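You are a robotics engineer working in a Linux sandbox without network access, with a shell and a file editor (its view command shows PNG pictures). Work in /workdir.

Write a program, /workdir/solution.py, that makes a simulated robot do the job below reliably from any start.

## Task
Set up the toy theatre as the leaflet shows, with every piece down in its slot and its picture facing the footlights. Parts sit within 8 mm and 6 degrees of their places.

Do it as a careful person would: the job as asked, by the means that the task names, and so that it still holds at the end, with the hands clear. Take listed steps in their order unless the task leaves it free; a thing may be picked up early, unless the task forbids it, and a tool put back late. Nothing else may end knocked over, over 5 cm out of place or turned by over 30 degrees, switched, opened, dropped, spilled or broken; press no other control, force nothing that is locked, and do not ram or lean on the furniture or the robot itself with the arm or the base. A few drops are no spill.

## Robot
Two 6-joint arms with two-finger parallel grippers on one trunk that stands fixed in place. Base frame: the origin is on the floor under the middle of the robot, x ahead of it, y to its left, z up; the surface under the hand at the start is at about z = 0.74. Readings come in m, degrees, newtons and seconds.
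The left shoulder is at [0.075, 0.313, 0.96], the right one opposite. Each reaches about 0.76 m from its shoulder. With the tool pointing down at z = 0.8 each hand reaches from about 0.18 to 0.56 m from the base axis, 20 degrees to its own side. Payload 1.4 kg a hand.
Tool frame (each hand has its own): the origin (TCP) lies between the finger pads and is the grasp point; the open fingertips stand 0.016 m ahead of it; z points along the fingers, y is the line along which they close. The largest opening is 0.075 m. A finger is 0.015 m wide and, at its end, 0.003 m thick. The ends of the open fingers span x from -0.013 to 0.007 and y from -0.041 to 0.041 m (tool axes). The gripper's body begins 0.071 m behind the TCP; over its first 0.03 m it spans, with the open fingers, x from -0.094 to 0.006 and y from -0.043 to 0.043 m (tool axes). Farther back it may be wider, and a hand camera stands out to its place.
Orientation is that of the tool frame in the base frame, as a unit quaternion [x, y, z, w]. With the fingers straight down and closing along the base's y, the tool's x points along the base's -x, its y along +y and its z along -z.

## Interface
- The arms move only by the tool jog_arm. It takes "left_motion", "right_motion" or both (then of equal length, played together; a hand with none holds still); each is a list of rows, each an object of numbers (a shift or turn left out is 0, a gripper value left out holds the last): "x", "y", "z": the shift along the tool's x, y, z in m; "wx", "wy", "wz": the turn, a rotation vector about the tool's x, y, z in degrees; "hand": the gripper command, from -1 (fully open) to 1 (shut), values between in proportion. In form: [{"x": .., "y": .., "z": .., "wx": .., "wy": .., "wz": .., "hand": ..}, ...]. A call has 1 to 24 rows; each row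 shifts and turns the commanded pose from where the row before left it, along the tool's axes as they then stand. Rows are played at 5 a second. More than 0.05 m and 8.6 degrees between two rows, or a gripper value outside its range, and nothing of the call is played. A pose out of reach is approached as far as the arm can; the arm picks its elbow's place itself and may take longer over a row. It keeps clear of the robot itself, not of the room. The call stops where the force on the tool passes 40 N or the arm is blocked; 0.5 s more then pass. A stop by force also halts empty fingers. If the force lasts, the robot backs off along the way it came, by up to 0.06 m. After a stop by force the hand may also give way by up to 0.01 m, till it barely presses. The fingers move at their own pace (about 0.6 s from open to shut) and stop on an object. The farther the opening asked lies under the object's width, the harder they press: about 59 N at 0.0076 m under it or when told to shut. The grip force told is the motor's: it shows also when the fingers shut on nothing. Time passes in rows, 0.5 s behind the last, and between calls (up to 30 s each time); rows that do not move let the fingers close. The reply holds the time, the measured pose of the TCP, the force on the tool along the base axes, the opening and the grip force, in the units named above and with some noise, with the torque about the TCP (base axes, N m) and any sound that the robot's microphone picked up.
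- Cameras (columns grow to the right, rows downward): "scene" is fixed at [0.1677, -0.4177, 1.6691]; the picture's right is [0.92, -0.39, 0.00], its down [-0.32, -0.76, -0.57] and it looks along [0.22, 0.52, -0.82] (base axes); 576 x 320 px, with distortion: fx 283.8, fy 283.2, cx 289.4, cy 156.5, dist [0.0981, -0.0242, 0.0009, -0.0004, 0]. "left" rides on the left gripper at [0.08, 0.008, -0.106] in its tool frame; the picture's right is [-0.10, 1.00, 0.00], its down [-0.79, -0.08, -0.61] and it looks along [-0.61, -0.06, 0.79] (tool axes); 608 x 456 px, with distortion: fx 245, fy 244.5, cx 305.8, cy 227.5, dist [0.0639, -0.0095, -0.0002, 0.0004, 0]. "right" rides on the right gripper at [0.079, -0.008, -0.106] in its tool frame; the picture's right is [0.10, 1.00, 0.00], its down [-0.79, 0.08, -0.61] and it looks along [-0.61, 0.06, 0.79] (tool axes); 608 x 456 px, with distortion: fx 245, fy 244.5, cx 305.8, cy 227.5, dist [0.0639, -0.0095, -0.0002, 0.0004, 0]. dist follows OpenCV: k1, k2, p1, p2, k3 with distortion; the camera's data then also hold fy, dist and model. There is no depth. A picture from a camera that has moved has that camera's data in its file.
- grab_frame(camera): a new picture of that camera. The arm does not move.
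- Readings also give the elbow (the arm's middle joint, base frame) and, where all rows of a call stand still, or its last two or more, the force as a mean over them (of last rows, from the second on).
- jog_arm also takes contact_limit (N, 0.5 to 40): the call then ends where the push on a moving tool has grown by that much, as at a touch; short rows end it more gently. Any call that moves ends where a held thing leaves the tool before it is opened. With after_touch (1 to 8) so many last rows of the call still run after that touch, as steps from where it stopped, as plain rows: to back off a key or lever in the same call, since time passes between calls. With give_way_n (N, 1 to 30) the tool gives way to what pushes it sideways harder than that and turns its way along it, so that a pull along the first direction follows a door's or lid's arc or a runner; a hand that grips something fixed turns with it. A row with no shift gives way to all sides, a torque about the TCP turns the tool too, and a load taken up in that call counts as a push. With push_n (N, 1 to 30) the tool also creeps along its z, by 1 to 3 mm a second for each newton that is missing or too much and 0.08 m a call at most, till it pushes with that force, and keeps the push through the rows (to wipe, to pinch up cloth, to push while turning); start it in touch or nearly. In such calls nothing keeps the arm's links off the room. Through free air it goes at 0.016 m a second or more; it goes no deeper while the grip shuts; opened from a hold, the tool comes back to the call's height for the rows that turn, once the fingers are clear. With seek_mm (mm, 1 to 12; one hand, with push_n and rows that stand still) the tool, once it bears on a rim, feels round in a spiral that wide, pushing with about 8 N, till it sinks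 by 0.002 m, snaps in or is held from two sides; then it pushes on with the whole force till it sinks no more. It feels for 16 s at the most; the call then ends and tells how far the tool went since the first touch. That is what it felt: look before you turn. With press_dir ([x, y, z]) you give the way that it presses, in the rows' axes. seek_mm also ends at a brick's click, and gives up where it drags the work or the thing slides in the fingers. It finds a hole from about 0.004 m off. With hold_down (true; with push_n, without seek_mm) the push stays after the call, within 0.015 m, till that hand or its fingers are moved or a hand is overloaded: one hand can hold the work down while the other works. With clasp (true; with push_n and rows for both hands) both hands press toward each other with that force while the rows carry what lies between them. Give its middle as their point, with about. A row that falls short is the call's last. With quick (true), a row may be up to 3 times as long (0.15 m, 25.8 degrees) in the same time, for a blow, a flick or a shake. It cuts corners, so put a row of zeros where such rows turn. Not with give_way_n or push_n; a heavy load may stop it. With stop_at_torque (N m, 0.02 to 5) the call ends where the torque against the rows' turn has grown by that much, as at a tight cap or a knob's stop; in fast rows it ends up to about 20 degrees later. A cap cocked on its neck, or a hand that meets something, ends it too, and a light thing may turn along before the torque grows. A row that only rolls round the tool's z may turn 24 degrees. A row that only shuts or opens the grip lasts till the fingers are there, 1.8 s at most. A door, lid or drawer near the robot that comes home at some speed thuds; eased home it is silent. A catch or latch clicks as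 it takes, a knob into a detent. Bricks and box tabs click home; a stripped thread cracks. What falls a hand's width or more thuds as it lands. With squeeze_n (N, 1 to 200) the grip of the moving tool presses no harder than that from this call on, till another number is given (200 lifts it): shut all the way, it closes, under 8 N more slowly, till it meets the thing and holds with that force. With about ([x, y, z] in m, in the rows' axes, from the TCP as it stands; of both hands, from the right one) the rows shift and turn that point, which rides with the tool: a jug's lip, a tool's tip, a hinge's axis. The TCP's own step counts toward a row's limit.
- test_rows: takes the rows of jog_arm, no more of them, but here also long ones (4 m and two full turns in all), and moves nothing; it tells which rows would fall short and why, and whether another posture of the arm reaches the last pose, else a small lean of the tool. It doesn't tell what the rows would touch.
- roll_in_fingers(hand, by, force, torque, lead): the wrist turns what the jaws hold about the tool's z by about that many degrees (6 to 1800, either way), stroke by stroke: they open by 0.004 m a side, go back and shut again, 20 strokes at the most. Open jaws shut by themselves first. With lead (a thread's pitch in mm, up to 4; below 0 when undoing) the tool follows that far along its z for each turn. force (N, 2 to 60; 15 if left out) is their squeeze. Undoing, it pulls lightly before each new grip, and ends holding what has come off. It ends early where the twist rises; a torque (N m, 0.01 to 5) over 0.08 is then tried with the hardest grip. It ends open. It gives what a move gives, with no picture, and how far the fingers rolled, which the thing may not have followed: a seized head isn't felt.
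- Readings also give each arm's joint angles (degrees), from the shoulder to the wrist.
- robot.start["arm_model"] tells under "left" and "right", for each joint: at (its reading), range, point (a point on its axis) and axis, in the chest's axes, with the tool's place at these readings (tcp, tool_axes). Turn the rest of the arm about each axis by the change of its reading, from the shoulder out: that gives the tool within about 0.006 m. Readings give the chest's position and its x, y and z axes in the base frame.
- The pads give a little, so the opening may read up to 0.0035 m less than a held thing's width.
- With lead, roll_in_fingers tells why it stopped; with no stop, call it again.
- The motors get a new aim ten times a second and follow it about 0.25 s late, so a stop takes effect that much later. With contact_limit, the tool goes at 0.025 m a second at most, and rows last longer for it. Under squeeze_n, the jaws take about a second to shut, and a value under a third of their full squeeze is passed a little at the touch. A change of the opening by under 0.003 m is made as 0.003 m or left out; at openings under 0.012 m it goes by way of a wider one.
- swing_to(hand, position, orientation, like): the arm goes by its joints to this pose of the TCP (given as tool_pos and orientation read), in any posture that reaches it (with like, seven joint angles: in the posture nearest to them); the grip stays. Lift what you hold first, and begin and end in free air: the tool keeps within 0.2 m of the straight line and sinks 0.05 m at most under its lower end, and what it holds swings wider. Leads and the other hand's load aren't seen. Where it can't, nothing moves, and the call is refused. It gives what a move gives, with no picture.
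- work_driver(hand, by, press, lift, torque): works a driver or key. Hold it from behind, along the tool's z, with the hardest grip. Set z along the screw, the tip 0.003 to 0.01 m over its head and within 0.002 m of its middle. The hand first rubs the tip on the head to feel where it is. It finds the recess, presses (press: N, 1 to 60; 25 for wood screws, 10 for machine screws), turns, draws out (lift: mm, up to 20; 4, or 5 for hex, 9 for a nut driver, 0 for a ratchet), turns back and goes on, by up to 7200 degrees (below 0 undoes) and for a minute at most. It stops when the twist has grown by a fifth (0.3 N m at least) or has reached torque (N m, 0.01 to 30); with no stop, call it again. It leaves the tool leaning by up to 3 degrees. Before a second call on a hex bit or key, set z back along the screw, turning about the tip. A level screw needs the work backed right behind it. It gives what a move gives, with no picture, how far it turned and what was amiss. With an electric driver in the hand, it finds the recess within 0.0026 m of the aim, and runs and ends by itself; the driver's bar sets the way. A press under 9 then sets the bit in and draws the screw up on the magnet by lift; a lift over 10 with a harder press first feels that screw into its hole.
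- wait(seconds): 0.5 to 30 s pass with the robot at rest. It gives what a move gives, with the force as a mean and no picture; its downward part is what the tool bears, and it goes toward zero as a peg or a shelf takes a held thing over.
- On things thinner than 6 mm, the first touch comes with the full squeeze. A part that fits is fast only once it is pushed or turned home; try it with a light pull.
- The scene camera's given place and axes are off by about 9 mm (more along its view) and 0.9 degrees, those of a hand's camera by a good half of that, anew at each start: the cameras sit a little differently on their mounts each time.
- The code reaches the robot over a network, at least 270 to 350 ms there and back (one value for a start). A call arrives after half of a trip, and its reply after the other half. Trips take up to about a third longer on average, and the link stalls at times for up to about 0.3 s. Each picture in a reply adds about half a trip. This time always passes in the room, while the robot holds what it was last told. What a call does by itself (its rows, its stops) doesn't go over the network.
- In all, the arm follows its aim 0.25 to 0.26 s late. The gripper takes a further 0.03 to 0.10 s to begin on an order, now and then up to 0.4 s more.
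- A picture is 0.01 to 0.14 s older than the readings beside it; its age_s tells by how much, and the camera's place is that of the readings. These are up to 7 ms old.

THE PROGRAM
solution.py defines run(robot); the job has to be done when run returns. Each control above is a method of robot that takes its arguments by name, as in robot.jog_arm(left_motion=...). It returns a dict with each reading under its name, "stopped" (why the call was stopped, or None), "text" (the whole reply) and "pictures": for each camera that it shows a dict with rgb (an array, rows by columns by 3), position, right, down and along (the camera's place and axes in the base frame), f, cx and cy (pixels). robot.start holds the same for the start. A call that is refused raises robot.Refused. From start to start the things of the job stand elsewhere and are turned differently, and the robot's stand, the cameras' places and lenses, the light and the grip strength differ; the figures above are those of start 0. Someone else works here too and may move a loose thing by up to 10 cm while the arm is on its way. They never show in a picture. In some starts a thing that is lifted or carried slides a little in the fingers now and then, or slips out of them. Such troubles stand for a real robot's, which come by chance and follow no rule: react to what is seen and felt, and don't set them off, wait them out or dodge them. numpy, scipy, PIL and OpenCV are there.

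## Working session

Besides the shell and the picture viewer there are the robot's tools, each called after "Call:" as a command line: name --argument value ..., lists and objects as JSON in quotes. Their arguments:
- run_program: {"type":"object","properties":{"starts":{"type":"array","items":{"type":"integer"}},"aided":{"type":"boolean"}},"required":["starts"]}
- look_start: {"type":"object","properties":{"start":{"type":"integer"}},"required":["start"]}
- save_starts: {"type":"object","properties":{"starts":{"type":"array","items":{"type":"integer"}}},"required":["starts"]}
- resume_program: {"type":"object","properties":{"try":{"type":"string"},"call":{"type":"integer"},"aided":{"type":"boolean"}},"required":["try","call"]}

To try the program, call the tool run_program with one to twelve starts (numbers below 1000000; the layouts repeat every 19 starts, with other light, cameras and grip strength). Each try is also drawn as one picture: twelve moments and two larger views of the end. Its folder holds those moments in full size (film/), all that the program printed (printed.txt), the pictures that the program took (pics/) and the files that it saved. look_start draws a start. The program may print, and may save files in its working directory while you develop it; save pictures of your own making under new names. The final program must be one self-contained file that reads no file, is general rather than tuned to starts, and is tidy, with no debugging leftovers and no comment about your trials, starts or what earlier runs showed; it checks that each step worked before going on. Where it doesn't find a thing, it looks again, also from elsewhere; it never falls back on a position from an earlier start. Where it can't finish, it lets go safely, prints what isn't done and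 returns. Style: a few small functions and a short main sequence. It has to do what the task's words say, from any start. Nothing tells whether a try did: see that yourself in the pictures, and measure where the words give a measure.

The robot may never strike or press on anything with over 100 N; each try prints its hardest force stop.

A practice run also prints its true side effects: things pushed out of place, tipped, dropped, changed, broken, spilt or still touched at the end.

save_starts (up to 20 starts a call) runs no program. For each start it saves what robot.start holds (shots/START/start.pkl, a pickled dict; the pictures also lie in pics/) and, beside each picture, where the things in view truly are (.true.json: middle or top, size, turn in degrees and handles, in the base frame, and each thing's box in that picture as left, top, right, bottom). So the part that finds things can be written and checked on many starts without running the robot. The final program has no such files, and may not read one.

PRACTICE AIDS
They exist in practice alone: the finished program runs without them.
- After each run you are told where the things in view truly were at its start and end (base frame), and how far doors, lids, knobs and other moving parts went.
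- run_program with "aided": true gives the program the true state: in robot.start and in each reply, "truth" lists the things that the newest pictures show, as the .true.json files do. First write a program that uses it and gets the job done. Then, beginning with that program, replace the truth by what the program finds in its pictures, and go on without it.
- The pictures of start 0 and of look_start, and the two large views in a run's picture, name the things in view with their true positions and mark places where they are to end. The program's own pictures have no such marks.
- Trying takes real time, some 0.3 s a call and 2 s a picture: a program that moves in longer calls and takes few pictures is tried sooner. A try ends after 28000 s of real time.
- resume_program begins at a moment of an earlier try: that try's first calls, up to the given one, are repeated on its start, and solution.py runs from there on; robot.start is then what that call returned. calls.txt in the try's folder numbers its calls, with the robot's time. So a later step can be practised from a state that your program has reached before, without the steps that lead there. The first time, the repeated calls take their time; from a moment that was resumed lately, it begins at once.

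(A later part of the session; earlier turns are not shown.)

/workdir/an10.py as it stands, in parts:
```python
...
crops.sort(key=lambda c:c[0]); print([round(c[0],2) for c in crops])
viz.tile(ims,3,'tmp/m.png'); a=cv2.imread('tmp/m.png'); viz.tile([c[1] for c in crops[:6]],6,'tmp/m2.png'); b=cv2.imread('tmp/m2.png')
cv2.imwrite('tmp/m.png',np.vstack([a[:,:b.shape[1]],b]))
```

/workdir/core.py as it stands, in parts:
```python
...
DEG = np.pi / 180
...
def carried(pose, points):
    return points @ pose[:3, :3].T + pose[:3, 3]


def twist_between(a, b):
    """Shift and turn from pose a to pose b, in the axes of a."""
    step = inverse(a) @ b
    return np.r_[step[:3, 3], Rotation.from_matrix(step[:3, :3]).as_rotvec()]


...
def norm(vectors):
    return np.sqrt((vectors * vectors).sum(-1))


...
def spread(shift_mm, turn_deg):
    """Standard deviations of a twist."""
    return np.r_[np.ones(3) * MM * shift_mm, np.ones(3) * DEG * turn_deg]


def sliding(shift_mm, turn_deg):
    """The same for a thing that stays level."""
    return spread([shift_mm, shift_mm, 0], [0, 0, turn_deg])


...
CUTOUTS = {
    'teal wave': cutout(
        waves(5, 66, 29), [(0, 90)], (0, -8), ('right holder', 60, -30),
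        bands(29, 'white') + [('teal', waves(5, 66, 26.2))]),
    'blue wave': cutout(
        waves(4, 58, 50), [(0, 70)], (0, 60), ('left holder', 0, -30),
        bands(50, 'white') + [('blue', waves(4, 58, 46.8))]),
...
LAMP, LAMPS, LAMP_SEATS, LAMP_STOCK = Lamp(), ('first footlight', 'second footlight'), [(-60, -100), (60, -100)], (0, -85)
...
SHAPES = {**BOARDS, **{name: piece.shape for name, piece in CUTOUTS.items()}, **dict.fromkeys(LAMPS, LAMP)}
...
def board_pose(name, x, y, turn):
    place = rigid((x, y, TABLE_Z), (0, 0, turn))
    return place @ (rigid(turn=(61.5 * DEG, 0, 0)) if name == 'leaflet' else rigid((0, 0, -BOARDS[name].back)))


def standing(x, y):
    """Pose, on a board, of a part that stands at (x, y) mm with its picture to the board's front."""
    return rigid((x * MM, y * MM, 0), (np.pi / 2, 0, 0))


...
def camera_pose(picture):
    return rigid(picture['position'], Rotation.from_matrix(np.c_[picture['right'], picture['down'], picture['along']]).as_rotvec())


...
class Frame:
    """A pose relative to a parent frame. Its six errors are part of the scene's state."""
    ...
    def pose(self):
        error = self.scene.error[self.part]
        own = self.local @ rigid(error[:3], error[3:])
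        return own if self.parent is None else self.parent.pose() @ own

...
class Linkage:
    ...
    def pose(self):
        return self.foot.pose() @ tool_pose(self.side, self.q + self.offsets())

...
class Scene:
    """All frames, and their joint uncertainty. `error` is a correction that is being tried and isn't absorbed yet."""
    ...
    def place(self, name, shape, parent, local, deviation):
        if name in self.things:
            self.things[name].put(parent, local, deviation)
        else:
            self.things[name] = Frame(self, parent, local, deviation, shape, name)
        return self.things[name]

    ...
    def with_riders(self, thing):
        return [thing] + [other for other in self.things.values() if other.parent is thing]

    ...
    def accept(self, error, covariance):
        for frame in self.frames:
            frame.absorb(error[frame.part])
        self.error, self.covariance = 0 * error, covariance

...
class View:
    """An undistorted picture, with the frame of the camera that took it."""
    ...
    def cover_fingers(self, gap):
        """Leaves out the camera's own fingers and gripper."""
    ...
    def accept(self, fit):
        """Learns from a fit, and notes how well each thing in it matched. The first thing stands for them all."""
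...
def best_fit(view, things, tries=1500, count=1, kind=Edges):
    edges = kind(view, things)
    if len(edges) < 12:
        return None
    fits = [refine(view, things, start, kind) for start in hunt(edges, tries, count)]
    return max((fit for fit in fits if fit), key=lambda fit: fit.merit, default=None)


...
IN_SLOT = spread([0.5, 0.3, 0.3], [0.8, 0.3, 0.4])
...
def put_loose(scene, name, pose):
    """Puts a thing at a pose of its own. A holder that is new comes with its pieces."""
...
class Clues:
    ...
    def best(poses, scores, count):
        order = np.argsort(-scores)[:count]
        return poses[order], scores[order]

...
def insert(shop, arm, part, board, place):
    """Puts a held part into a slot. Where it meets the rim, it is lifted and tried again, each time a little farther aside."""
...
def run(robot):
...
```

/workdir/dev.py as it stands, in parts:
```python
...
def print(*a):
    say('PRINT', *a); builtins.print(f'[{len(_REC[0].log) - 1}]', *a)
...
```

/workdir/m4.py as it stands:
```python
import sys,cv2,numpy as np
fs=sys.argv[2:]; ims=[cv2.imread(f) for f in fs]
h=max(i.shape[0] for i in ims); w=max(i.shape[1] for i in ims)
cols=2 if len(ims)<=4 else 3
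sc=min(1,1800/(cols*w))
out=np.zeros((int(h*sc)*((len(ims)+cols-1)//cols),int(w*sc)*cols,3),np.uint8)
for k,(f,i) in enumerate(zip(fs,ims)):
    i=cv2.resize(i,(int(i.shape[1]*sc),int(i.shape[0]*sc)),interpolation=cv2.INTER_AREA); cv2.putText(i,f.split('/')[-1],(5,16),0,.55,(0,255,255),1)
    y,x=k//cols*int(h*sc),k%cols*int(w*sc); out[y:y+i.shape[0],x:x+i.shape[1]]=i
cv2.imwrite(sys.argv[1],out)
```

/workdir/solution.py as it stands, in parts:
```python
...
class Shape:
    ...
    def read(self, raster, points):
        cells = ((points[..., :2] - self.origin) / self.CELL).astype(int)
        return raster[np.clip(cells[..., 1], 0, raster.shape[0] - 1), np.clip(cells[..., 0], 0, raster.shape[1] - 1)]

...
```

View /workdir/tmp/m.png

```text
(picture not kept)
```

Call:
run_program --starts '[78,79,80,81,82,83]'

```text
start 78: the program ran to its end; ended at 974 s after 398 calls; force stops 0; side effects: none; picture: runs/028_start78/film.png
truly, at the start (base frame, m): theatre stage middle [0.447, -0.047, 0.764], turned -92.0 degrees; blue wave cutout middle [0.423, 0.28, 0.786], turned -86.0 degrees; ship cutout middle [0.449, -0.307, 0.81], turned -108.0 degrees; teal wave cutout middle [0.409, -0.429, 0.775], turned -108.0 degrees; lighthouse cutout middle [0.465, -0.448, 0.829], turned -108.0 degrees; castle cutout middle [0.479, 0.344, 0.826], turned -86.0 degrees; tree cutout middle [0.487, 0.225, 0.834], turned -86.0 degrees; cliff cutout middle [0.503, -0.334, 0.832], turned -108.0 degrees; sky backdrop middle [0.543, 0.289, 0.841], turned -86.0 degrees; theatre arch middle [0.541, -0.41, 0.858], turned -108.0 degrees; brass footlight middle [0.597, 0.07, 0.76], turned 112.0 degrees; brass footlight middle [0.262, -0.196, 0.76], turned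 4.0 degrees; scenery holder middle [0.453, 0.282, 0.756], turned -86.0 degrees; scenery holder middle [0.456, -0.382, 0.756], turned -108.0 degrees
truly, at the end (base frame, m): theatre stage middle [0.447, -0.047, 0.764], turned -92.0 degrees; blue wave cutout middle [0.507, -0.05, 0.802], turned -93.0 degrees; ship cutout middle [0.472, -0.055, 0.826], turned -92.0 degrees; teal wave cutout middle [0.439, -0.047, 0.791], turned -92.0 degrees; lighthouse cutout middle [0.511, 0.037, 0.845], turned -92.0 degrees; castle cutout middle [0.503, -0.137, 0.842], turned -92.0 degrees; tree cutout middle [0.407, -0.146, 0.85], turned -92.0 degrees; cliff cutout middle [0.415, 0.054, 0.848], turned -92.0 degrees; sky backdrop middle [0.543, -0.05, 0.857], turned -92.0 degrees; theatre arch middle [0.378, -0.044, 0.874], turned -92.0 degrees; brass footlight middle [0.35, 0.016, 0.794], turned 118.0 degrees; brass footlight middle [0.344, -0.104, 0.794], turned 62.0 degrees; scenery holder middle [0.423, -0.38, 0.756], turned -96.0 degrees
The theatre is set up.

start 79: the program ran to its end; ended at 1324 s after 540 calls; force stops 0; side effects: none; picture: runs/028_start79/film.png
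truly, at the start (base frame, m): theatre stage middle [0.496, 0.095, 0.764], turned -4.0 degrees; blue wave cutout middle [0.528, 0.389, 0.786], turned -88.0 degrees; ship cutout middle [0.397, -0.135, 0.81], turned -85.0 degrees; teal wave cutout middle [0.407, -0.264, 0.775], turned -85.0 degrees; lighthouse cutout middle [0.467, -0.259, 0.829], turned -85.0 degrees; castle cutout middle [0.586, 0.451, 0.826], turned -88.0 degrees; tree cutout middle [0.59, 0.331, 0.834], turned -88.0 degrees; cliff cutout middle [0.457, -0.139, 0.832], turned -85.0 degrees; sky backdrop middle [0.648, 0.392, 0.841], turned -88.0 degrees; theatre arch middle [0.522, -0.194, 0.858], turned -85.0 degrees; brass footlight middle [0.315, 0.301, 0.76], turned 94.0 degrees; brass footlight middle [0.318, -0.291, 0.76], turned -179.0 degrees; scenery holder middle [0.432, -0.202, 0.756], turned -85.0 degrees; scenery holder middle [0.558, 0.39, 0.756], turned -88.0 degrees
truly, at the end (base frame, m): theatre stage middle [0.496, 0.095, 0.764], turned -4.0 degrees; blue wave cutout middle [0.5, 0.155, 0.802], turned -4.0 degrees; ship cutout middle [0.504, 0.121, 0.826], turned -4.0 degrees; teal wave cutout middle [0.495, 0.088, 0.791], turned -4.0 degrees; lighthouse cutout middle [0.412, 0.161, 0.845], turned -4.0 degrees; castle cutout middle [0.588, 0.149, 0.842], turned -4.0 degrees; tree cutout middle [0.593, 0.053, 0.85], turned -4.0 degrees; cliff cutout middle [0.394, 0.067, 0.848], turned -4.0 degrees; sky backdrop middle [0.503, 0.191, 0.857], turned -4.0 degrees; theatre arch middle [0.491, 0.027, 0.874], turned -4.0 degrees; brass footlight middle [0.549, -0.009, 0.794], turned -1.0 degrees; brass footlight middle [0.429, 0.0, 0.794], turned -63.0 degrees; scenery holder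 middle [0.432, -0.201, 0.756], turned -63.0 degrees
second footlight: the second footlight cannot be reached
second footlight: the second footlight is not seen where it was
tree: no free way for the right arm
The theatre is set up.

start 80: the program ran to its end; ended at 1121 s after 469 calls; force stops 0; side effects: none; picture: runs/028_start80/film.png
truly, at the start (base frame, m): theatre stage middle [0.408, 0.058, 0.764], turned -94.0 degrees; blue wave cutout middle [0.324, 0.411, 0.786], turned -106.0 degrees; ship cutout middle [0.414, -0.223, 0.81], turned -74.0 degrees; teal wave cutout middle [0.45, -0.347, 0.775], turned -74.0 degrees; lighthouse cutout middle [0.508, -0.331, 0.829], turned -74.0 degrees; castle cutout middle [0.399, 0.452, 0.826], turned -106.0 degrees; tree cutout middle [0.366, 0.336, 0.834], turned -106.0 degrees; cliff cutout middle [0.475, -0.215, 0.832], turned -74.0 degrees; sky backdrop middle [0.44, 0.378, 0.841], turned -106.0 degrees; theatre arch middle [0.549, -0.256, 0.858], turned -74.0 degrees; brass footlight middle [0.563, 0.364, 0.76], turned -67.0 degrees; brass footlight middle [0.267, -0.262, 0.76], turned 16.0 degrees; scenery holder middle [0.353, 0.402, 0.756], turned -106.0 degrees; scenery holder middle [0.463, -0.281, 0.756], turned -74.0 degrees
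truly, at the end (base frame, m): theatre stage middle [0.408, 0.058, 0.764], turned -94.0 degrees; blue wave cutout middle [0.468, 0.054, 0.802], turned -94.0 degrees; ship cutout middle [0.434, 0.051, 0.826], turned -94.0 degrees; teal wave cutout middle [0.4, 0.059, 0.791], turned -94.0 degrees; lighthouse cutout middle [0.474, 0.142, 0.845], turned -94.0 degrees; castle cutout middle [0.462, -0.034, 0.842], turned -94.0 degrees; tree cutout middle [0.366, -0.039, 0.85], turned -94.0 degrees; cliff cutout middle [0.379, 0.161, 0.848], turned -94.0 degrees; sky backdrop middle [0.504, 0.052, 0.857], turned -94.0 degrees; theatre arch middle [0.339, 0.064, 0.874], turned -94.0 degrees; brass footlight middle [0.312, 0.125, 0.794], turned -142.0 degrees; brass footlight middle [0.304, 0.005, 0.794], turned -48.0 degrees; scenery holder middle [0.353, 0.402, 0.756], turned -106.0 degrees
sky: the sky has shifted in the fingers
sky: the sky has shifted in the fingers
The theatre is set up.

start 81: the program ran to its end; ended at 953 s after 392 calls; force stops 0; side effects: none; picture: runs/028_start81/film.png
truly, at the start (base frame, m): theatre stage middle [0.425, 0.0, 0.764], turned -85.0 degrees; blue wave cutout middle [0.339, 0.327, 0.786], turned -78.0 degrees; ship cutout middle [0.311, -0.29, 0.81], turned -80.0 degrees; teal wave cutout middle [0.334, -0.417, 0.775], turned -80.0 degrees; lighthouse cutout middle [0.393, -0.406, 0.829], turned -80.0 degrees; castle cutout middle [0.385, 0.398, 0.826], turned -78.0 degrees; tree cutout middle [0.41, 0.281, 0.834], turned -78.0 degrees; cliff cutout middle [0.372, -0.288, 0.832], turned -80.0 degrees; sky backdrop middle [0.456, 0.352, 0.841], turned -78.0 degrees; theatre arch middle [0.441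, -0.336, 0.858], turned -80.0 degrees; brass footlight middle [0.248, -0.161, 0.76], turned 13.0 degrees; scenery holder middle [0.368, 0.333, 0.756], turned -78.0 degrees; scenery holder middle [0.353, -0.353, 0.756], turned -80.0 degrees
truly, at the end (base frame, m): theatre stage middle [0.425, 0.0, 0.764], turned -85.0 degrees; blue wave cutout middle [0.485, 0.005, 0.802], turned -85.0 degrees; ship cutout middle [0.452, -0.003, 0.826], turned -85.0 degrees; teal wave cutout middle [0.418, -0.001, 0.791], turned -85.0 degrees; lighthouse cutout middle [0.478, 0.092, 0.845], turned -85.0 degrees; castle cutout middle [0.493, -0.082, 0.842], turned -85.0 degrees; tree cutout middle [0.398, -0.103, 0.85], turned -85.0 degrees; cliff cutout middle [0.381, 0.096, 0.848], turned -85.0 degrees; sky backdrop middle [0.521, 0.007, 0.857], turned -85.0 degrees; theatre arch middle [0.35, -0.006, 0.874], turned -85.0 degrees; brass footlight middle [0.32, 0.051, 0.794], turned 83.0 degrees; brass footlight middle [0.331, -0.069, 0.794], turned 88.0 degrees; scenery holder middle [0.354, 0.343, 0.756], turned -78.0 degrees; scenery holder middle [0.353, -0.353, 0.756], turned -80.0 degrees
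sky: the stage is not seen where it was
The theatre is set up.

start 82: the program ran to its end; ended at 1137 s after 456 calls; force stops 0; side effects: none; picture: runs/028_start82/film.png
truly, at the start (base frame, m): theatre stage middle [0.401, -0.002, 0.764], turned -89.0 degrees; blue wave cutout middle [0.348, 0.357, 0.786], turned -98.0 degrees; ship cutout middle [0.424, -0.278, 0.81], turned -78.0 degrees; teal wave cutout middle [0.45, -0.404, 0.775], turned -78.0 degrees; lighthouse cutout middle [0.509, -0.392, 0.829], turned -78.0 degrees; castle cutout middle [0.416, 0.408, 0.826], turned -98.0 degrees; tree cutout middle [0.399, 0.289, 0.834], turned -98.0 degrees; cliff cutout middle [0.484, -0.274, 0.832], turned -78.0 degrees; sky backdrop middle [0.467, 0.34, 0.841], turned -98.0 degrees; theatre arch middle [0.555, -0.32, 0.858], turned -78.0 degrees; brass footlight middle [0.557, 0.238, 0.76], turned 28.0 degrees; brass footlight middle [0.26, -0.327, 0.76], turned 87.0 degrees; scenery holder middle [0.378, 0.353, 0.756], turned -98.0 degrees; scenery holder middle [0.467, -0.339, 0.756], turned -78.0 degrees
truly, at the end (base frame, m): theatre stage middle [0.401, -0.002, 0.764], turned -89.0 degrees; blue wave cutout middle [0.461, -0.001, 0.802], turned -89.0 degrees; ship cutout middle [0.427, -0.008, 0.826], turned -89.0 degrees; teal wave cutout middle [0.393, -0.002, 0.791], turned -89.0 degrees; lighthouse cutout middle [0.459, 0.087, 0.845], turned -89.0 degrees; castle cutout middle [0.463, -0.089, 0.842], turned -88.0 degrees; tree cutout middle [0.367, -0.102, 0.85], turned -89.0 degrees; cliff cutout middle [0.363, 0.096, 0.848], turned -88.0 degrees; sky backdrop middle [0.497, 0.001, 0.857], turned -89.0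 degrees; theatre arch middle [0.326, -0.003, 0.874], turned -89.0 degrees; brass footlight middle [0.3, 0.056, 0.794], turned -32.0 degrees; brass footlight middle [0.303, -0.064, 0.794], turned 91.0 degrees; scenery holder middle [0.378, 0.352, 0.756], turned -99.0 degrees; scenery holder middle [0.437, -0.356, 0.756], turned -65.0 degrees
The theatre is set up.

start 83: the program ran to its end; ended at 1520 s after 597 calls; force stops 0; side effects: none; picture: runs/028_start83/film.png
truly, at the start (base frame, m): theatre stage middle [0.511, -0.059, 0.764], turned -87.0 degrees; blue wave cutout middle [0.468, 0.289, 0.786], turned -101.0 degrees; ship cutout middle [0.416, -0.338, 0.81], turned -86.0 degrees; teal wave cutout middle [0.425, -0.467, 0.775], turned -86.0 degrees; lighthouse cutout middle [0.485, -0.463, 0.829], turned -86.0 degrees; castle cutout middle [0.539, 0.337, 0.826], turned -101.0 degrees; tree cutout middle [0.516, 0.219, 0.834], turned -101.0 degrees; cliff cutout middle [0.477, -0.343, 0.832], turned -86.0 degrees; sky backdrop middle [0.586, 0.266, 0.841], turned -101.0 degrees; theatre arch middle [0.54, -0.399, 0.858], turned -86.0 degrees; brass footlight middle [0.34, 0.319, 0.76], turned 0.0 degrees; brass footlight middle [0.325, -0.189, 0.76], turned 88.0 degrees; scenery holder middle [0.498, 0.283, 0.756], turned -101.0 degrees; scenery holder middle [0.451, -0.405, 0.756], turned -86.0 degrees
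truly, at the end (base frame, m): theatre stage middle [0.495, -0.072, 0.764], turned -83.0 degrees; blue wave cutout middle [0.555, -0.065, 0.802], turned -83.0 degrees; ship cutout middle [0.522, -0.075, 0.826], turned -83.0 degrees; teal wave cutout middle [0.487, -0.073, 0.791], turned -83.0 degrees; lighthouse cutout middle [0.544, 0.022, 0.845], turned -83.0 degrees; castle cutout middle [0.565, -0.152, 0.842], turned -83.0 degrees; tree cutout middle [0.472, -0.176, 0.85], turned -83.0 degrees; cliff cutout middle [0.447, 0.022, 0.848], turned -83.0 degrees; sky backdrop middle [0.59, -0.06, 0.857], turned -83.0 degrees; theatre arch middle [0.424, -0.082, 0.874], turned -83.0 degrees; brass footlight middle [0.389, -0.025, 0.794], turned -131.0 degrees; brass footlight middle [0.403, -0.144, 0.794], turned 15.0 degrees; scenery holder middle [0.451, -0.405, 0.756], turned -86.0 degrees
blue wave: the blue wave is not seen in the hand
castle: the castle has shifted in the fingers
castle: the castle has shifted in the fingers
lighthouse: the lighthouse has shifted in the fingers
lighthouse: a short move is beyond the right arm
The theatre is set up.
```

```bash
cd /workdir && md5sum solution.py runs/027_start70/solution.py runs/028_start83/solution.py; ls runs/027_start73/pics/*.png | tail -8 | tr '\n' ' '; python3 m4.py tmp/m.png $(ls runs/027_start73/film/*.png | tail -1) $(ls runs/027_start73/pics/*.png | tail -8 | head -5)
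python3 - <<'E'
import cv2,glob,numpy as np
rows=[]
for d in ['027_start74','028_start78','028_start79','028_start80','028_start83']:
    fs=sorted(glob.glob(f'runs/{d}/film/*.png')); a,b=cv2.imread(fs[0]),cv2.imread(fs[-1])
    r=np.hstack([a,b,cv2.addWeighted(a,.5,b,.5,0)]); cv2.putText(r,d,(5,18),0,.6,(0,255,255),2); rows.append(r)
print([r.shape for r in rows])
w=max(r.shape[1] for r in rows)
cv2.imwrite('tmp/m2.png',np.vstack([np.pad(r,((0,0),(0,w-r.shape[1]),(0,0))) for r in rows]))
E
```

```text
fb6be25ec1e6655a2c9fe3bd66e494d8  solution.py
fb6be25ec1e6655a2c9fe3bd66e494d8  runs/027_start70/solution.py
fb6be25ec1e6655a2c9fe3bd66e494d8  runs/028_start83/solution.py
runs/027_start73/pics/395_right.png runs/027_start73/pics/397_left.png runs/027_start73/pics/399_right.png runs/027_start73/pics/401_left.png runs/027_start73/pics/403_left.png runs/027_start73/pics/408_left.png runs/027_start73/pics/410_left.png runs/027_start73/pics/415_right.png [(400, 1920, 3), (400, 1920, 3), (400, 1920, 3), (400, 1920, 3), (400, 1920, 3)]
```

View /workdir/tmp/m.png

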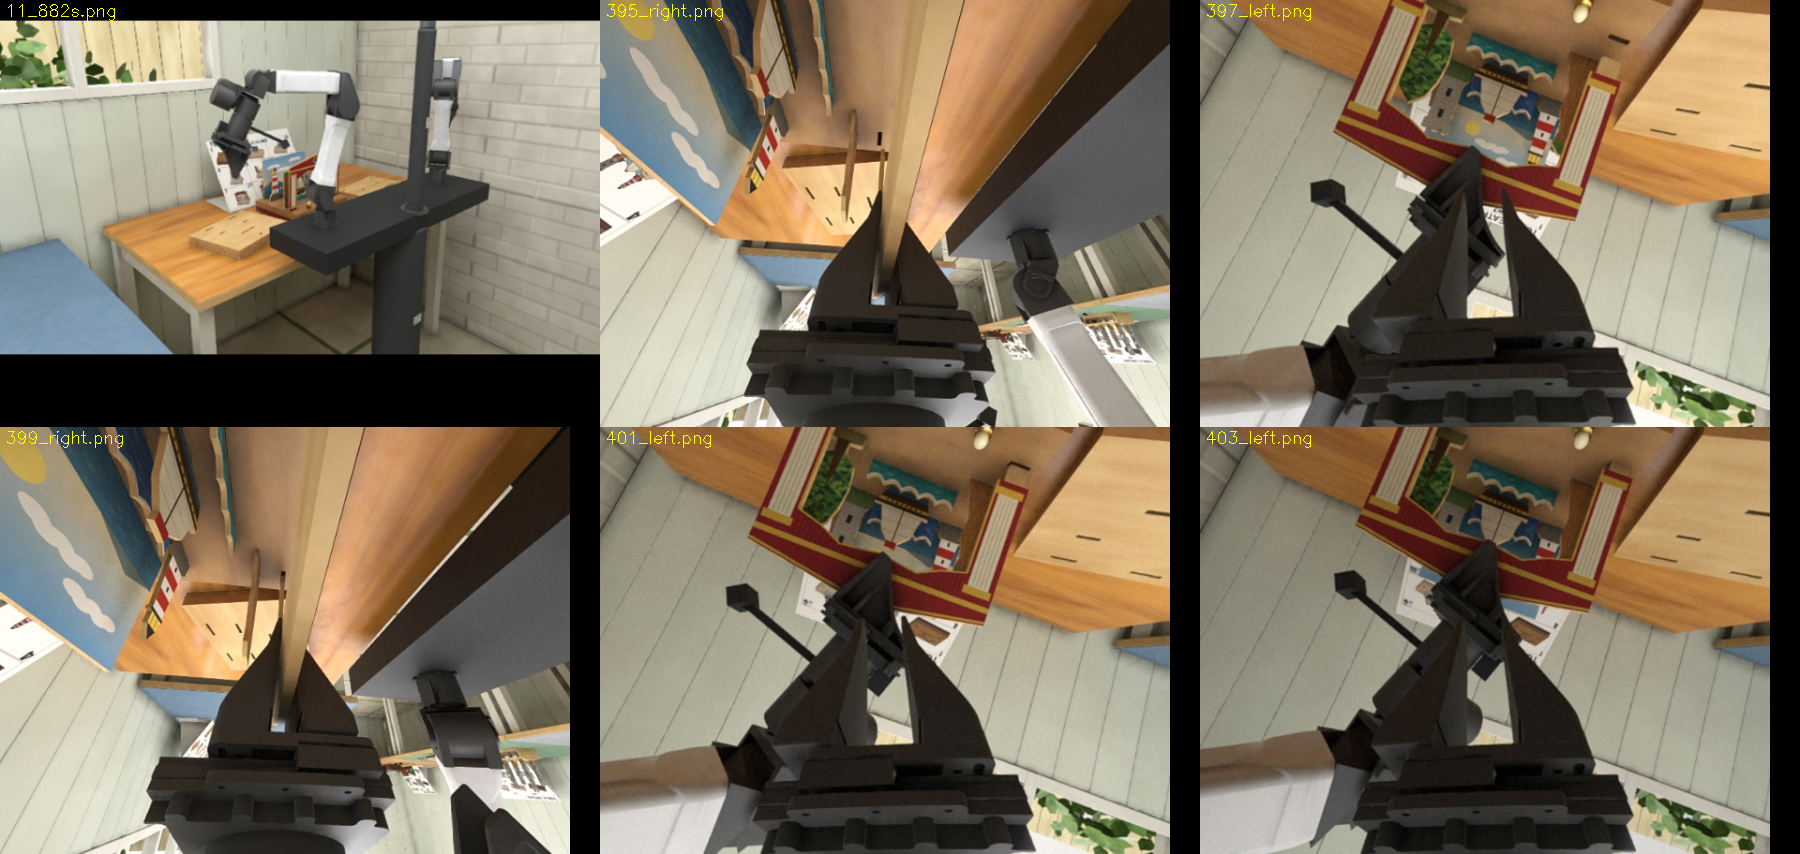

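View /workdir/tmp/m2.png

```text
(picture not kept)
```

```bash
cd /workdir && cat > tmp/fin.py <<'E'
import sys,glob,json,cv2,numpy as np
sys.path.insert(0,'/workdir')
import core
from core import *
def load(f):
    j=json.load(open(f[:-4]+'.json')); j['rgb']=cv2.imread(f)[...,::-1].copy(); return j
# last pictures that cover the second socket at start 73
st=board_pose('stage',0.437,0.059,-87*DEG)
ps=[carried(st@standing(*s),np.array([0,LAMP.BULB,0.])) for s in LAMP_SEATS]
print(np.round(ps,3))
p=min(ps,key=lambda p:p[1]); out=[]
for f in sorted(glob.glob('runs/027_start73/pics/*.png')):
    j=load(f); d=p-np.array(j['position']); z=d@j['along']
    if z>0.03:
        u,v=j['cx']+j['f']*(d@j['right'])/z,j['cy']+j['f']*(d@j['down'])/z
        h,w=j['rgb'].shape[:2]
        if 10<u<w-10 and 10<v<h*(1 if 'scene' in f else .55): out.append((f,u,v))
print([(o[0][-14:],int(o[1]),int(o[2])) for o in out[-6:]])
names=[]
for k,(f,u,v) in enumerate(out[-6:]):
    im=cv2.imread(f); cv2.circle(im,(int(u),int(v)),30,(255,0,255),1); n='tmp/c_'+f.split('/')[-1]; cv2.imwrite(n,im); names.append(n)
import subprocess; subprocess.run(['python3','m4.py','tmp/m.png']+names)
for d in ('028_start79','028_start83'):
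    print(d,[f.split('/')[-1] for f in sorted(glob.glob(f'runs/{d}/pics/*scene.png'))], len(glob.glob(f'runs/{d}/pics/*.png')))
E
python3 tmp/fin.py; cat runlib.py | head -40
```

```text
[[ 0.334  0.114  0.807]
 [ 0.34  -0.006  0.807]]
[('/303_right.png', 421, 135), ('s/308_left.png', 231, 54), ('s/322_left.png', 270, 112), ('s/327_left.png', 266, 123), ('s/337_left.png', 268, 137), ('/356_right.png', 116, 151)]
028_start79 ['000_scene.png'] 172
028_start83 ['000_scene.png', '051_scene.png', '155_scene.png'] 190
"""Loads a run: logged replies with pictures, and snapshots of the workshop before each look."""
import os, pickle, glob, cv2, io, zlib
class Run:
    def __init__(s, path, snaps=None):
        s.path=os.path.abspath(path) if '/' in path else glob.glob(f'/workdir/runs/{path}*')[0]; s.L=pickle.load(open(s.path+'/log.pkl','rb'))
        files=sorted(glob.glob(s.path+'/pics/*.png'),key=lambda f:int(f.split('/')[-1].split('_')[0]))
        s.files={(0,c):f'{s.path}/pics/000_{c}.png' for c in ('scene','left','right')}
        s.files.update(zip([(i,c) for i,x in enumerate(s.L) if i for c in x[2].get('pictures',{})],files[3:]))
        f=snaps or s.path+'/snaps.pkl'
        if os.path.exists(f): s.snaps,s.moves=pickle.load(open(f,'rb'))
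    def reply(s,i):
        r=dict(s.L[i][2]); r['pictures']={c:dict(p,rgb=cv2.imread(s.files[i,c])[...,::-1].copy()) for c,p in r.get('pictures',{}).items()}; return r
    def shop(s,i,C,camera=None):
        """The workshop before look i, with the classes of namespace C; and camera, picture."""
        camera=camera or next(c for n,c in s.snaps if n==i)
        class U(pickle.Unpickler):
            def persistent_load(u,p):
                if p=='robot': return None
                if isinstance(p,tuple): return p[1]
                return C[p[6:]] if p.startswith('class ') else C['SHAPES'][p]
        shop=U(io.BytesIO(zlib.decompress(s.snaps[i,camera]))).load()
        if not hasattr(shop,'table'):
            import numpy as np
            shop.table=shop.scene.table=C['Table'](); shop.seen=np.zeros(len(shop.table.GRID),bool); del shop.__dict__['unseen']
            for a in shop.arms.values(): a.setbacks=0
        shop.seen=shop.seen.astype(float)
        return shop,camera,s.reply(i).get('pictures',{}).get(camera)
```

View /workdir/tmp/m.png

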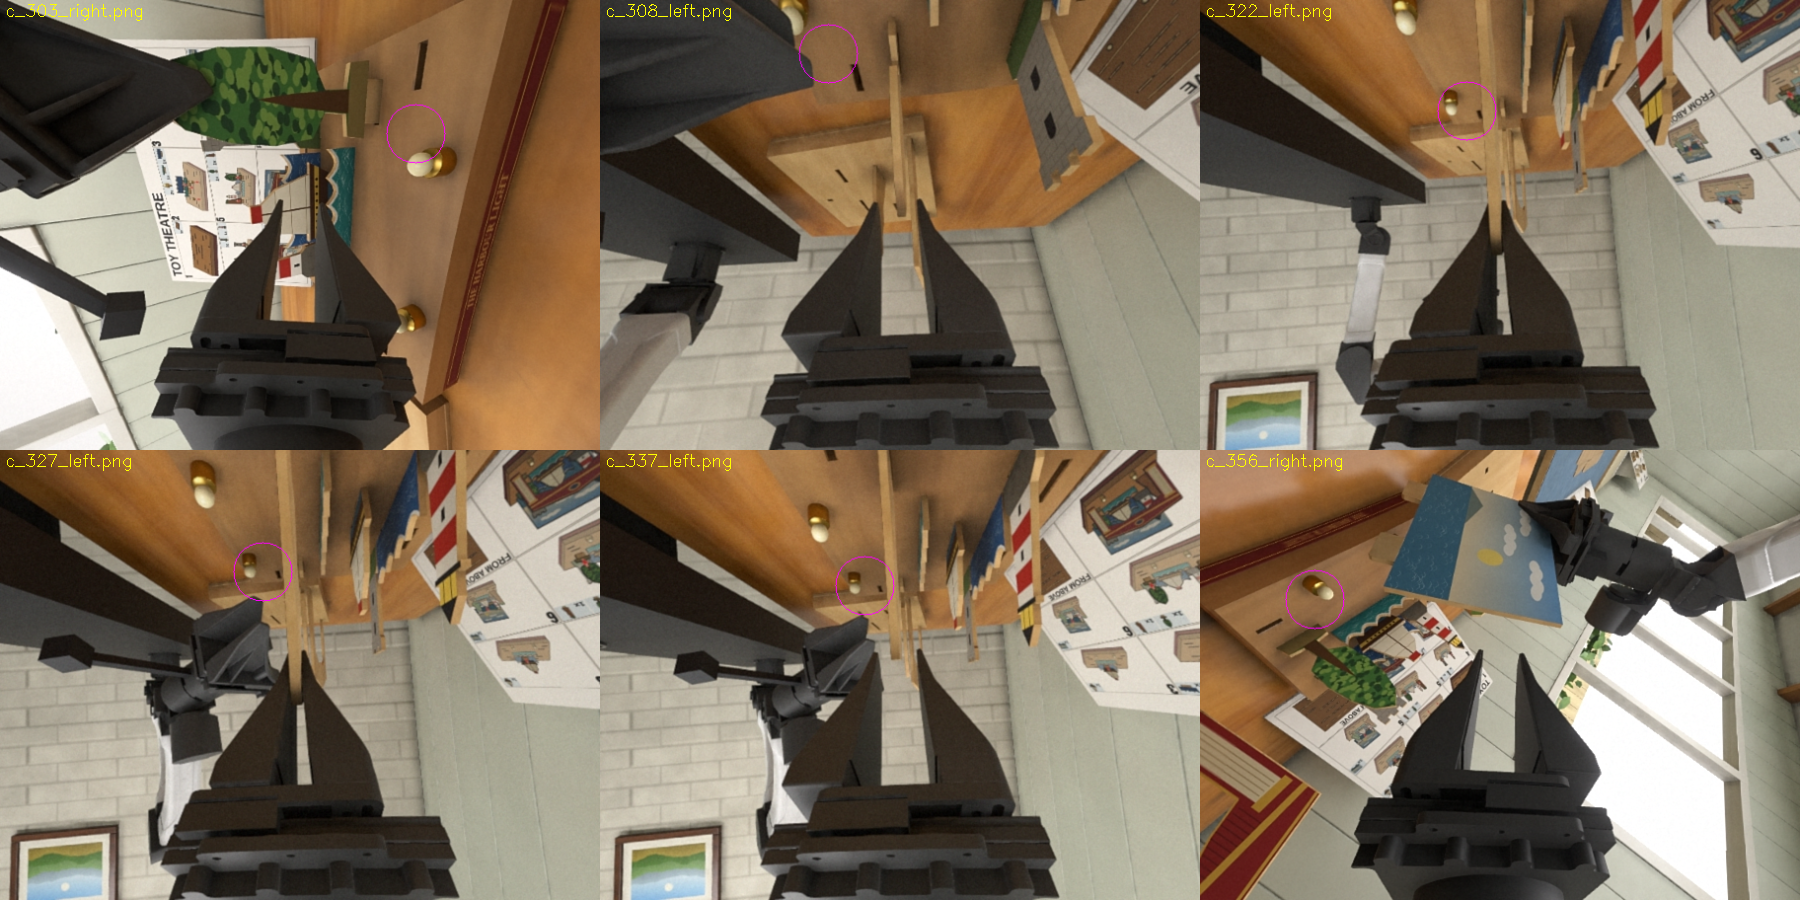

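```bash
cd /workdir && cat > tmp/fin2.py <<'E'
import sys,glob,json,cv2,numpy as np
sys.path.insert(0,'/workdir')
from core import *
def load(f):
    j=json.load(open(f[:-4]+'.json')); j['rgb']=cv2.imread(f)[...,::-1].copy(); return j
CASES={'028_start79':((0.496,0.095,-4),'left holder',(0.558,0.39,-88)),'028_start83':((0.495,-0.072,-83),'left holder',(0.498,0.283,-101)),
       '027_start74':((0.475,0.05,-90),'left holder',(0.503,0.368,-85))}
d=sys.argv[1]; s,name,h=CASES[d]; n=0
for f in sorted(glob.glob(f'runs/{d}/pics/*.png'))[::-1][:45]:
    j=load(f)
    if 'scene' in f: continue
    ok=True
    for p in (np.r_[s[:2],0.788],np.r_[h[:2],0.772]):
        v=p-np.array(j['position']); z=v@j['along']
        ok&= z>0.05 and abs(v@j['right']/z)<1.05 and -0.85<v@j['down']/z<0.1
    if not ok: continue
    scene=Scene(); mast=Frame(scene,None,camera_pose(j),np.zeros(6)); cam=Frame(scene,mast,np.eye(4),spread(12,3))
    stage=put_loose(scene,'stage',board_pose('stage',s[0],s[1],s[2]*DEG))
    for nm,pc in CUTOUTS.items():
        if nm!='arch': scene.place(nm,pc.shape,stage,pc.seat,IN_SLOT)
    view=View(j,cam); view.cover_fingers(0.022)
    fit=best_fit(view,scene.with_riders(stage),8000,count=3)
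    if not fit or fit.share<0.6: continue
    view.accept(fit); best=None
    for t in range(-24,25,12):
        b=scene.place(name,SHAPES[name],None,board_pose(name,h[0],h[1],(h[2]+t)*DEG),sliding(30,6))
        g=best_fit(view,[b],5000,count=2)
        if g and (best is None or g.merit>best[0].merit): best=g,t
    if not best or best[0].share<0.7: continue
    b=scene.place(name,SHAPES[name],None,board_pose(name,h[0],h[1],(h[2]+best[1])*DEG),sliding(30,6)); view.accept(best[0])
    w=twist_between(board_pose(name,h[0],h[1],h[2]*DEG),b.pose())
    print(d,f.split('/')[-1],'shares %.2f %.2f'%(fit.share,best[0].share),'moved %.0f mm, turned %.0f deg'%(norm(w[:2])*1000,w[5]/DEG),np.round(b.pose()[:2,3],3),flush=True)
    n+=1
    if n>=4: break
E
(timeout 250 python3 tmp/fin2.py 028_start79 & timeout 250 python3 tmp/fin2.py 028_start83; wait; timeout 250 python3 tmp/fin2.py 027_start74) 2>&1 | tail -30
python3 - <<'E'
import numpy as np,sys
sys.path.insert(0,'/workdir')
from core import *
# end listings of the 14 tries: stage (x,y,yaw), then blue ship teal lighthouse castle tree cliff sky arch
D={70:[(.347,-.036,-89),(.407,-.035),(.373,-.042),(.339,-.036),(.405,.052),(.408,-.124),(.312,-.137),(.308,.062),(.442,-.035),(.275,-.037)],
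71:[(.41,.065,176),(.405,.006),(.402,.04),(.411,.073),(.493,-.001),(.317,.012),(.313,.109),(.512,.094),(.403,-.03),(.415,.141)],
72:[(.409,.156,-93),(.469,.152),(.435,.149),(.401,.157),(.473,.24),(.464,.064),(.368,.057),(.378,.257),(.505,.151),(.334,.16)],
73:[(.437,.059,-87),(.497,.062),(.463,.054),(.429,.059),(.493,.15),(.501,-.026),(.406,-.043),(.396,.157),(.533,.064),(.362,.056)],
74:[(.475,.05,-90),(.535,.051),(.501,.044),(.467,.051),(.535,.139),(.535,-.037),(.439,-.051),(.439,.15),(.571,.049),(.4,.051)],
75:[(.381,.094,-89),(.441,.096),(.408,.089),(.373,.094),(.44,.183),(.442,.008),(.347,-.007),(.344,.193),(.477,.096),(.309,.093)],
76:[(.435,.128,174),(.428,.069),(.426,.103),(.435,.136),(.517,.06),(.341,.078),(.339,.174),(.538,.154),(.425,.033),(.442,.197)],
77:[(.488,.144,-87),(.547,.148),(.514,.139),(.48,.144),(.543,.235),(.552,.06),(.457,.042),(.446,.243),(.583,.15),(.419,.14)],
78:[(.447,-.047,-92),(.507,-.05),(.472,-.055),(.439,-.047),(.511,.037),(.503,-.137),(.407,-.146),(.415,.054),(.543,-.05),(.378,-.044)],
79:[(.496,.095,-4),(.5,.155),(.504,.121),(.495,.088),(.412,.161),(.588,.149),(.593,.053),(.394,.067),(.503,.191),(.491,.027)],
80:[(.408,.058,-94),(.468,.054),(.434,.051),(.4,.059),(.474,.142),(.462,-.034),(.366,-.039),(.379,.161),(.504,.052),(.339,.064)],
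81:[(.425,0,-85),(.485,.005),(.452,-.003),(.418,-.001),(.478,.092),(.493,-.082),(.398,-.103),(.381,.096),(.521,.007),(.35,-.006)],
82:[(.401,-.002,-89),(.461,-.001),(.427,-.008),(.393,-.002),(.459,.087),(.463,-.089),(.367,-.102),(.363,.096),(.497,.001),(.326,-.003)],
83:[(.495,-.072,-83),(.555,-.065),(.522,-.075),(.487,-.073),(.544,.022),(.565,-.152),(.472,-.176),(.447,.022),(.59,-.06),(.424,-.082)]}
N=['blue wave','ship','teal wave','lighthouse','castle','tree','cliff','sky','arch']
for k,v in D.items():
    st=board_pose('stage',v[0][0],v[0][1],v[0][2]*DEG)
    print(k,[round(float(norm((st@CUTOUTS[n].seat)[:2,3]-np.array(p))*1000),1) for n,p in zip(N,v[1:])])
E
```

```text
    lines = [thing.shape.edges((inverse(thing.pose()) @ view.frame.pose())[:3, 3]) for thing in things]
                                        ~~~~~~~~~~^^
  File "/workdir/core.py", line 477, in pose
    own = self.local @ rigid(error[:3], error[3:])
          ~~~~~~~~~~~^~~~~~~~~~~~~~~~~~~~~~~~~~~~~
ValueError: matmul: Input operand 1 has a mismatch in its core dimension 0, with gufunc signature (n?,k),(k,m?)->(n?,m?) (size 4 is different from 2)
Traceback (most recent call last):
  File "/workdir/tmp/fin2.py", line 22, in <module>
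    fit=best_fit(view,scene.with_riders(stage),8000,count=3)
  File "/workdir/core.py", line 902, in best_fit
    edges = kind(view, things)
  File "/workdir/core.py", line 762, in __init__
    lines = [thing.shape.edges((inverse(thing.pose()) @ view.frame.pose())[:3, 3]) for thing in things]
                                        ~~~~~~~~~~^^
  File "/workdir/core.py", line 477, in pose
    own = self.local @ rigid(error[:3], error[3:])
          ~~~~~~~~~~~^~~~~~~~~~~~~~~~~~~~~~~~~~~~~
ValueError: matmul: Input operand 1 has a mismatch in its core dimension 0, with gufunc signature (n?,k),(k,m?)->(n?,m?) (size 4 is different from 2)
Traceback (most recent call last):
  File "/workdir/tmp/fin2.py", line 22, in <module>
    fit=best_fit(view,scene.with_riders(stage),8000,count=3)
  File "/workdir/core.py", line 902, in best_fit
    edges = kind(view, things)
  File "/workdir/core.py", line 762, in __init__
    lines = [thing.shape.edges((inverse(thing.pose()) @ view.frame.pose())[:3, 3]) for thing in things]
                                        ~~~~~~~~~~^^
  File "/workdir/core.py", line 477, in pose
    own = self.local @ rigid(error[:3], error[3:])
          ~~~~~~~~~~~^~~~~~~~~~~~~~~~~~~~~~~~~~~~~
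ValueError: matmul: Input operand 1 has a mismatch in its core dimension 0, with gufunc signature (n?,k),(k,m?)->(n?,m?) (size 4 is different from 2)Traceback (most recent call last):
  File "<stdin>", line 22, in <module>
ValueError: matmul: Input operand 1 has a mismatch in its core dimension 0, with gufunc signature (n?,k),(k,m?)->(n?,m?) (size 2 is different from 4)
```

```bash
cd /workdir && sed -i 's/stage,pc.seat,IN_SLOT/stage,standing(*pc.seat),IN_SLOT/' tmp/fin2.py && (timeout 250 python3 tmp/fin2.py 028_start79 & timeout 250 python3 tmp/fin2.py 028_start83; wait; timeout 250 python3 tmp/fin2.py 027_start74) 2>&1 | tail -30
python3 - <<'E'
import numpy as np,sys
sys.path.insert(0,'/workdir')
from core import *
D={70:[(.347,-.036,-89),(.407,-.035),(.373,-.042),(.339,-.036),(.405,.052),(.408,-.124),(.312,-.137),(.308,.062),(.442,-.035),(.275,-.037)],
71:[(.41,.065,176),(.405,.006),(.402,.04),(.411,.073),(.493,-.001),(.317,.012),(.313,.109),(.512,.094),(.403,-.03),(.415,.141)],
72:[(.409,.156,-93),(.469,.152),(.435,.149),(.401,.157),(.473,.24),(.464,.064),(.368,.057),(.378,.257),(.505,.151),(.334,.16)],
73:[(.437,.059,-87),(.497,.062),(.463,.054),(.429,.059),(.493,.15),(.501,-.026),(.406,-.043),(.396,.157),(.533,.064),(.362,.056)],
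74:[(.475,.05,-90),(.535,.051),(.501,.044),(.467,.051),(.535,.139),(.535,-.037),(.439,-.051),(.439,.15),(.571,.049),(.4,.051)],
75:[(.381,.094,-89),(.441,.096),(.408,.089),(.373,.094),(.44,.183),(.442,.008),(.347,-.007),(.344,.193),(.477,.096),(.309,.093)],
76:[(.435,.128,174),(.428,.069),(.426,.103),(.435,.136),(.517,.06),(.341,.078),(.339,.174),(.538,.154),(.425,.033),(.442,.197)],
77:[(.488,.144,-87),(.547,.148),(.514,.139),(.48,.144),(.543,.235),(.552,.06),(.457,.042),(.446,.243),(.583,.15),(.419,.14)],
78:[(.447,-.047,-92),(.507,-.05),(.472,-.055),(.439,-.047),(.511,.037),(.503,-.137),(.407,-.146),(.415,.054),(.543,-.05),(.378,-.044)],
79:[(.496,.095,-4),(.5,.155),(.504,.121),(.495,.088),(.412,.161),(.588,.149),(.593,.053),(.394,.067),(.503,.191),(.491,.027)],
80:[(.408,.058,-94),(.468,.054),(.434,.051),(.4,.059),(.474,.142),(.462,-.034),(.366,-.039),(.379,.161),(.504,.052),(.339,.064)],
81:[(.425,0,-85),(.485,.005),(.452,-.003),(.418,-.001),(.478,.092),(.493,-.082),(.398,-.103),(.381,.096),(.521,.007),(.35,-.006)],
82:[(.401,-.002,-89),(.461,-.001),(.427,-.008),(.393,-.002),(.459,.087),(.463,-.089),(.367,-.102),(.363,.096),(.497,.001),(.326,-.003)],
83:[(.495,-.072,-83),(.555,-.065),(.522,-.075),(.487,-.073),(.544,.022),(.565,-.152),(.472,-.176),(.447,.022),(.59,-.06),(.424,-.082)]}
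N=['blue wave','ship','teal wave','lighthouse','castle','tree','cliff','sky','arch']
for k,v in D.items():
    st=board_pose('stage',v[0][0],v[0][1],v[0][2]*DEG)
    print(k,[round(float(norm((st@standing(*CUTOUTS[n].seat))[:2,3]-np.array(p))*1000),1) for n,p in zip(N,v[1:])])
E
```

```text
028_start83 647_left.png shares 1.00 1.00 moved 36 mm, turned -1 deg [0.467 0.301]
027_start74 491_left.png shares 1.00 1.00 moved 41 mm, turned -11 deg [0.462 0.371]
70 [0.0, 1.5, 0.1, 1.1, 1.2, 0.8, 1.9, 1.2, 0.3]
71 [1.2, 1.3, 0.4, 0.6, 1.3, 1.1, 0.3, 0.8, 4.2]
72 [0.9, 0.7, 0.6, 0.9, 1.0, 1.0, 0.8, 0.1, 3.1]
73 [0.2, 1.4, 0.4, 0.7, 0.6, 0.4, 0.2, 0.1, 3.2]
74 [1.0, 1.0, 1.0, 1.0, 1.0, 1.0, 0.0, 1.0, 3.2]
75 [1.0, 1.0, 0.1, 0.5, 1.1, 0.5, 0.8, 0.3, 0.3]
76 [1.0, 1.4, 0.8, 1.2, 0.5, 0.4, 0.7, 0.5, 2.7]
77 [1.3, 1.4, 0.4, 0.3, 0.9, 0.4, 1.3, 1.3, 2.9]
78 [0.9, 2.2, 0.3, 2.1, 0.9, 0.6, 0.5, 0.4, 3.0]
79 [0.2, 1.3, 1.1, 0.4, 0.3, 0.9, 1.0, 0.4, 3.8]
80 [0.2, 0.5, 0.4, 0.4, 0.3, 0.9, 0.7, 0.7, 3.0]
81 [0.3, 0.7, 1.0, 1.3, 0.7, 0.3, 0.8, 1.4, 3.3]
82 [0.0, 1.5, 0.1, 0.5, 0.5, 0.7, 1.4, 1.3, 3.0]
83 [0.5, 1.3, 0.1, 0.7, 0.3, 0.7, 0.9, 0.4, 1.3]
```

```bash
cd /workdir && sed -e 's/\[::-1\]\[:45\]/[::-1][:130]/' -e 's/<1.05 and -0.85<v@j\[.down.\]\/z<0.1/<1.25 and -1.0<v@j["down"]\/z<0.3/' -e 's/fit.share<0.6/fit.share<0.5/' -e "s/if nm!='arch': scene/if nm in ('teal wave','blue wave','ship'): scene/" tmp/fin2.py > tmp/fin3.py && timeout 500 python3 tmp/fin3.py 028_start79 2>&1 | tail; md5sum solution.py; python3 -c "import ast;ast.parse(open('/workdir/solution.py').read());print('ok')"; grep -n -i "trial\|start [0-9]\|debug\|todo\|earlier run" solution.py
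```

```text
fb6be25ec1e6655a2c9fe3bd66e494d8  solution.py
ok
878:    """Fits things to a view from a trial correction on. Tells how many of their edge points then match; absorbs nothing."""
```

```bash
cd /workdir && python3 - <<'E'
import cv2,glob,numpy as np,sys
sys.path.insert(0,'.')
from core import *
print(SHAPES['left holder'].high,SHAPES['right holder'].high,SHAPES['stage'].high)
fs=sorted(glob.glob('runs/028_start79/film/*.png'))
ims=[cv2.resize(cv2.imread(f)[100:370,130:450],None,fx=3,fy=3,interpolation=cv2.INTER_CUBIC) for f in (fs[0],fs[-1])]
cv2.imwrite('tmp/m.png',np.hstack(ims))
E
```

```text
[0.1375 0.11   0.    ] [0.1375 0.11   0.    ] [0.14   0.1175 0.    ]
```

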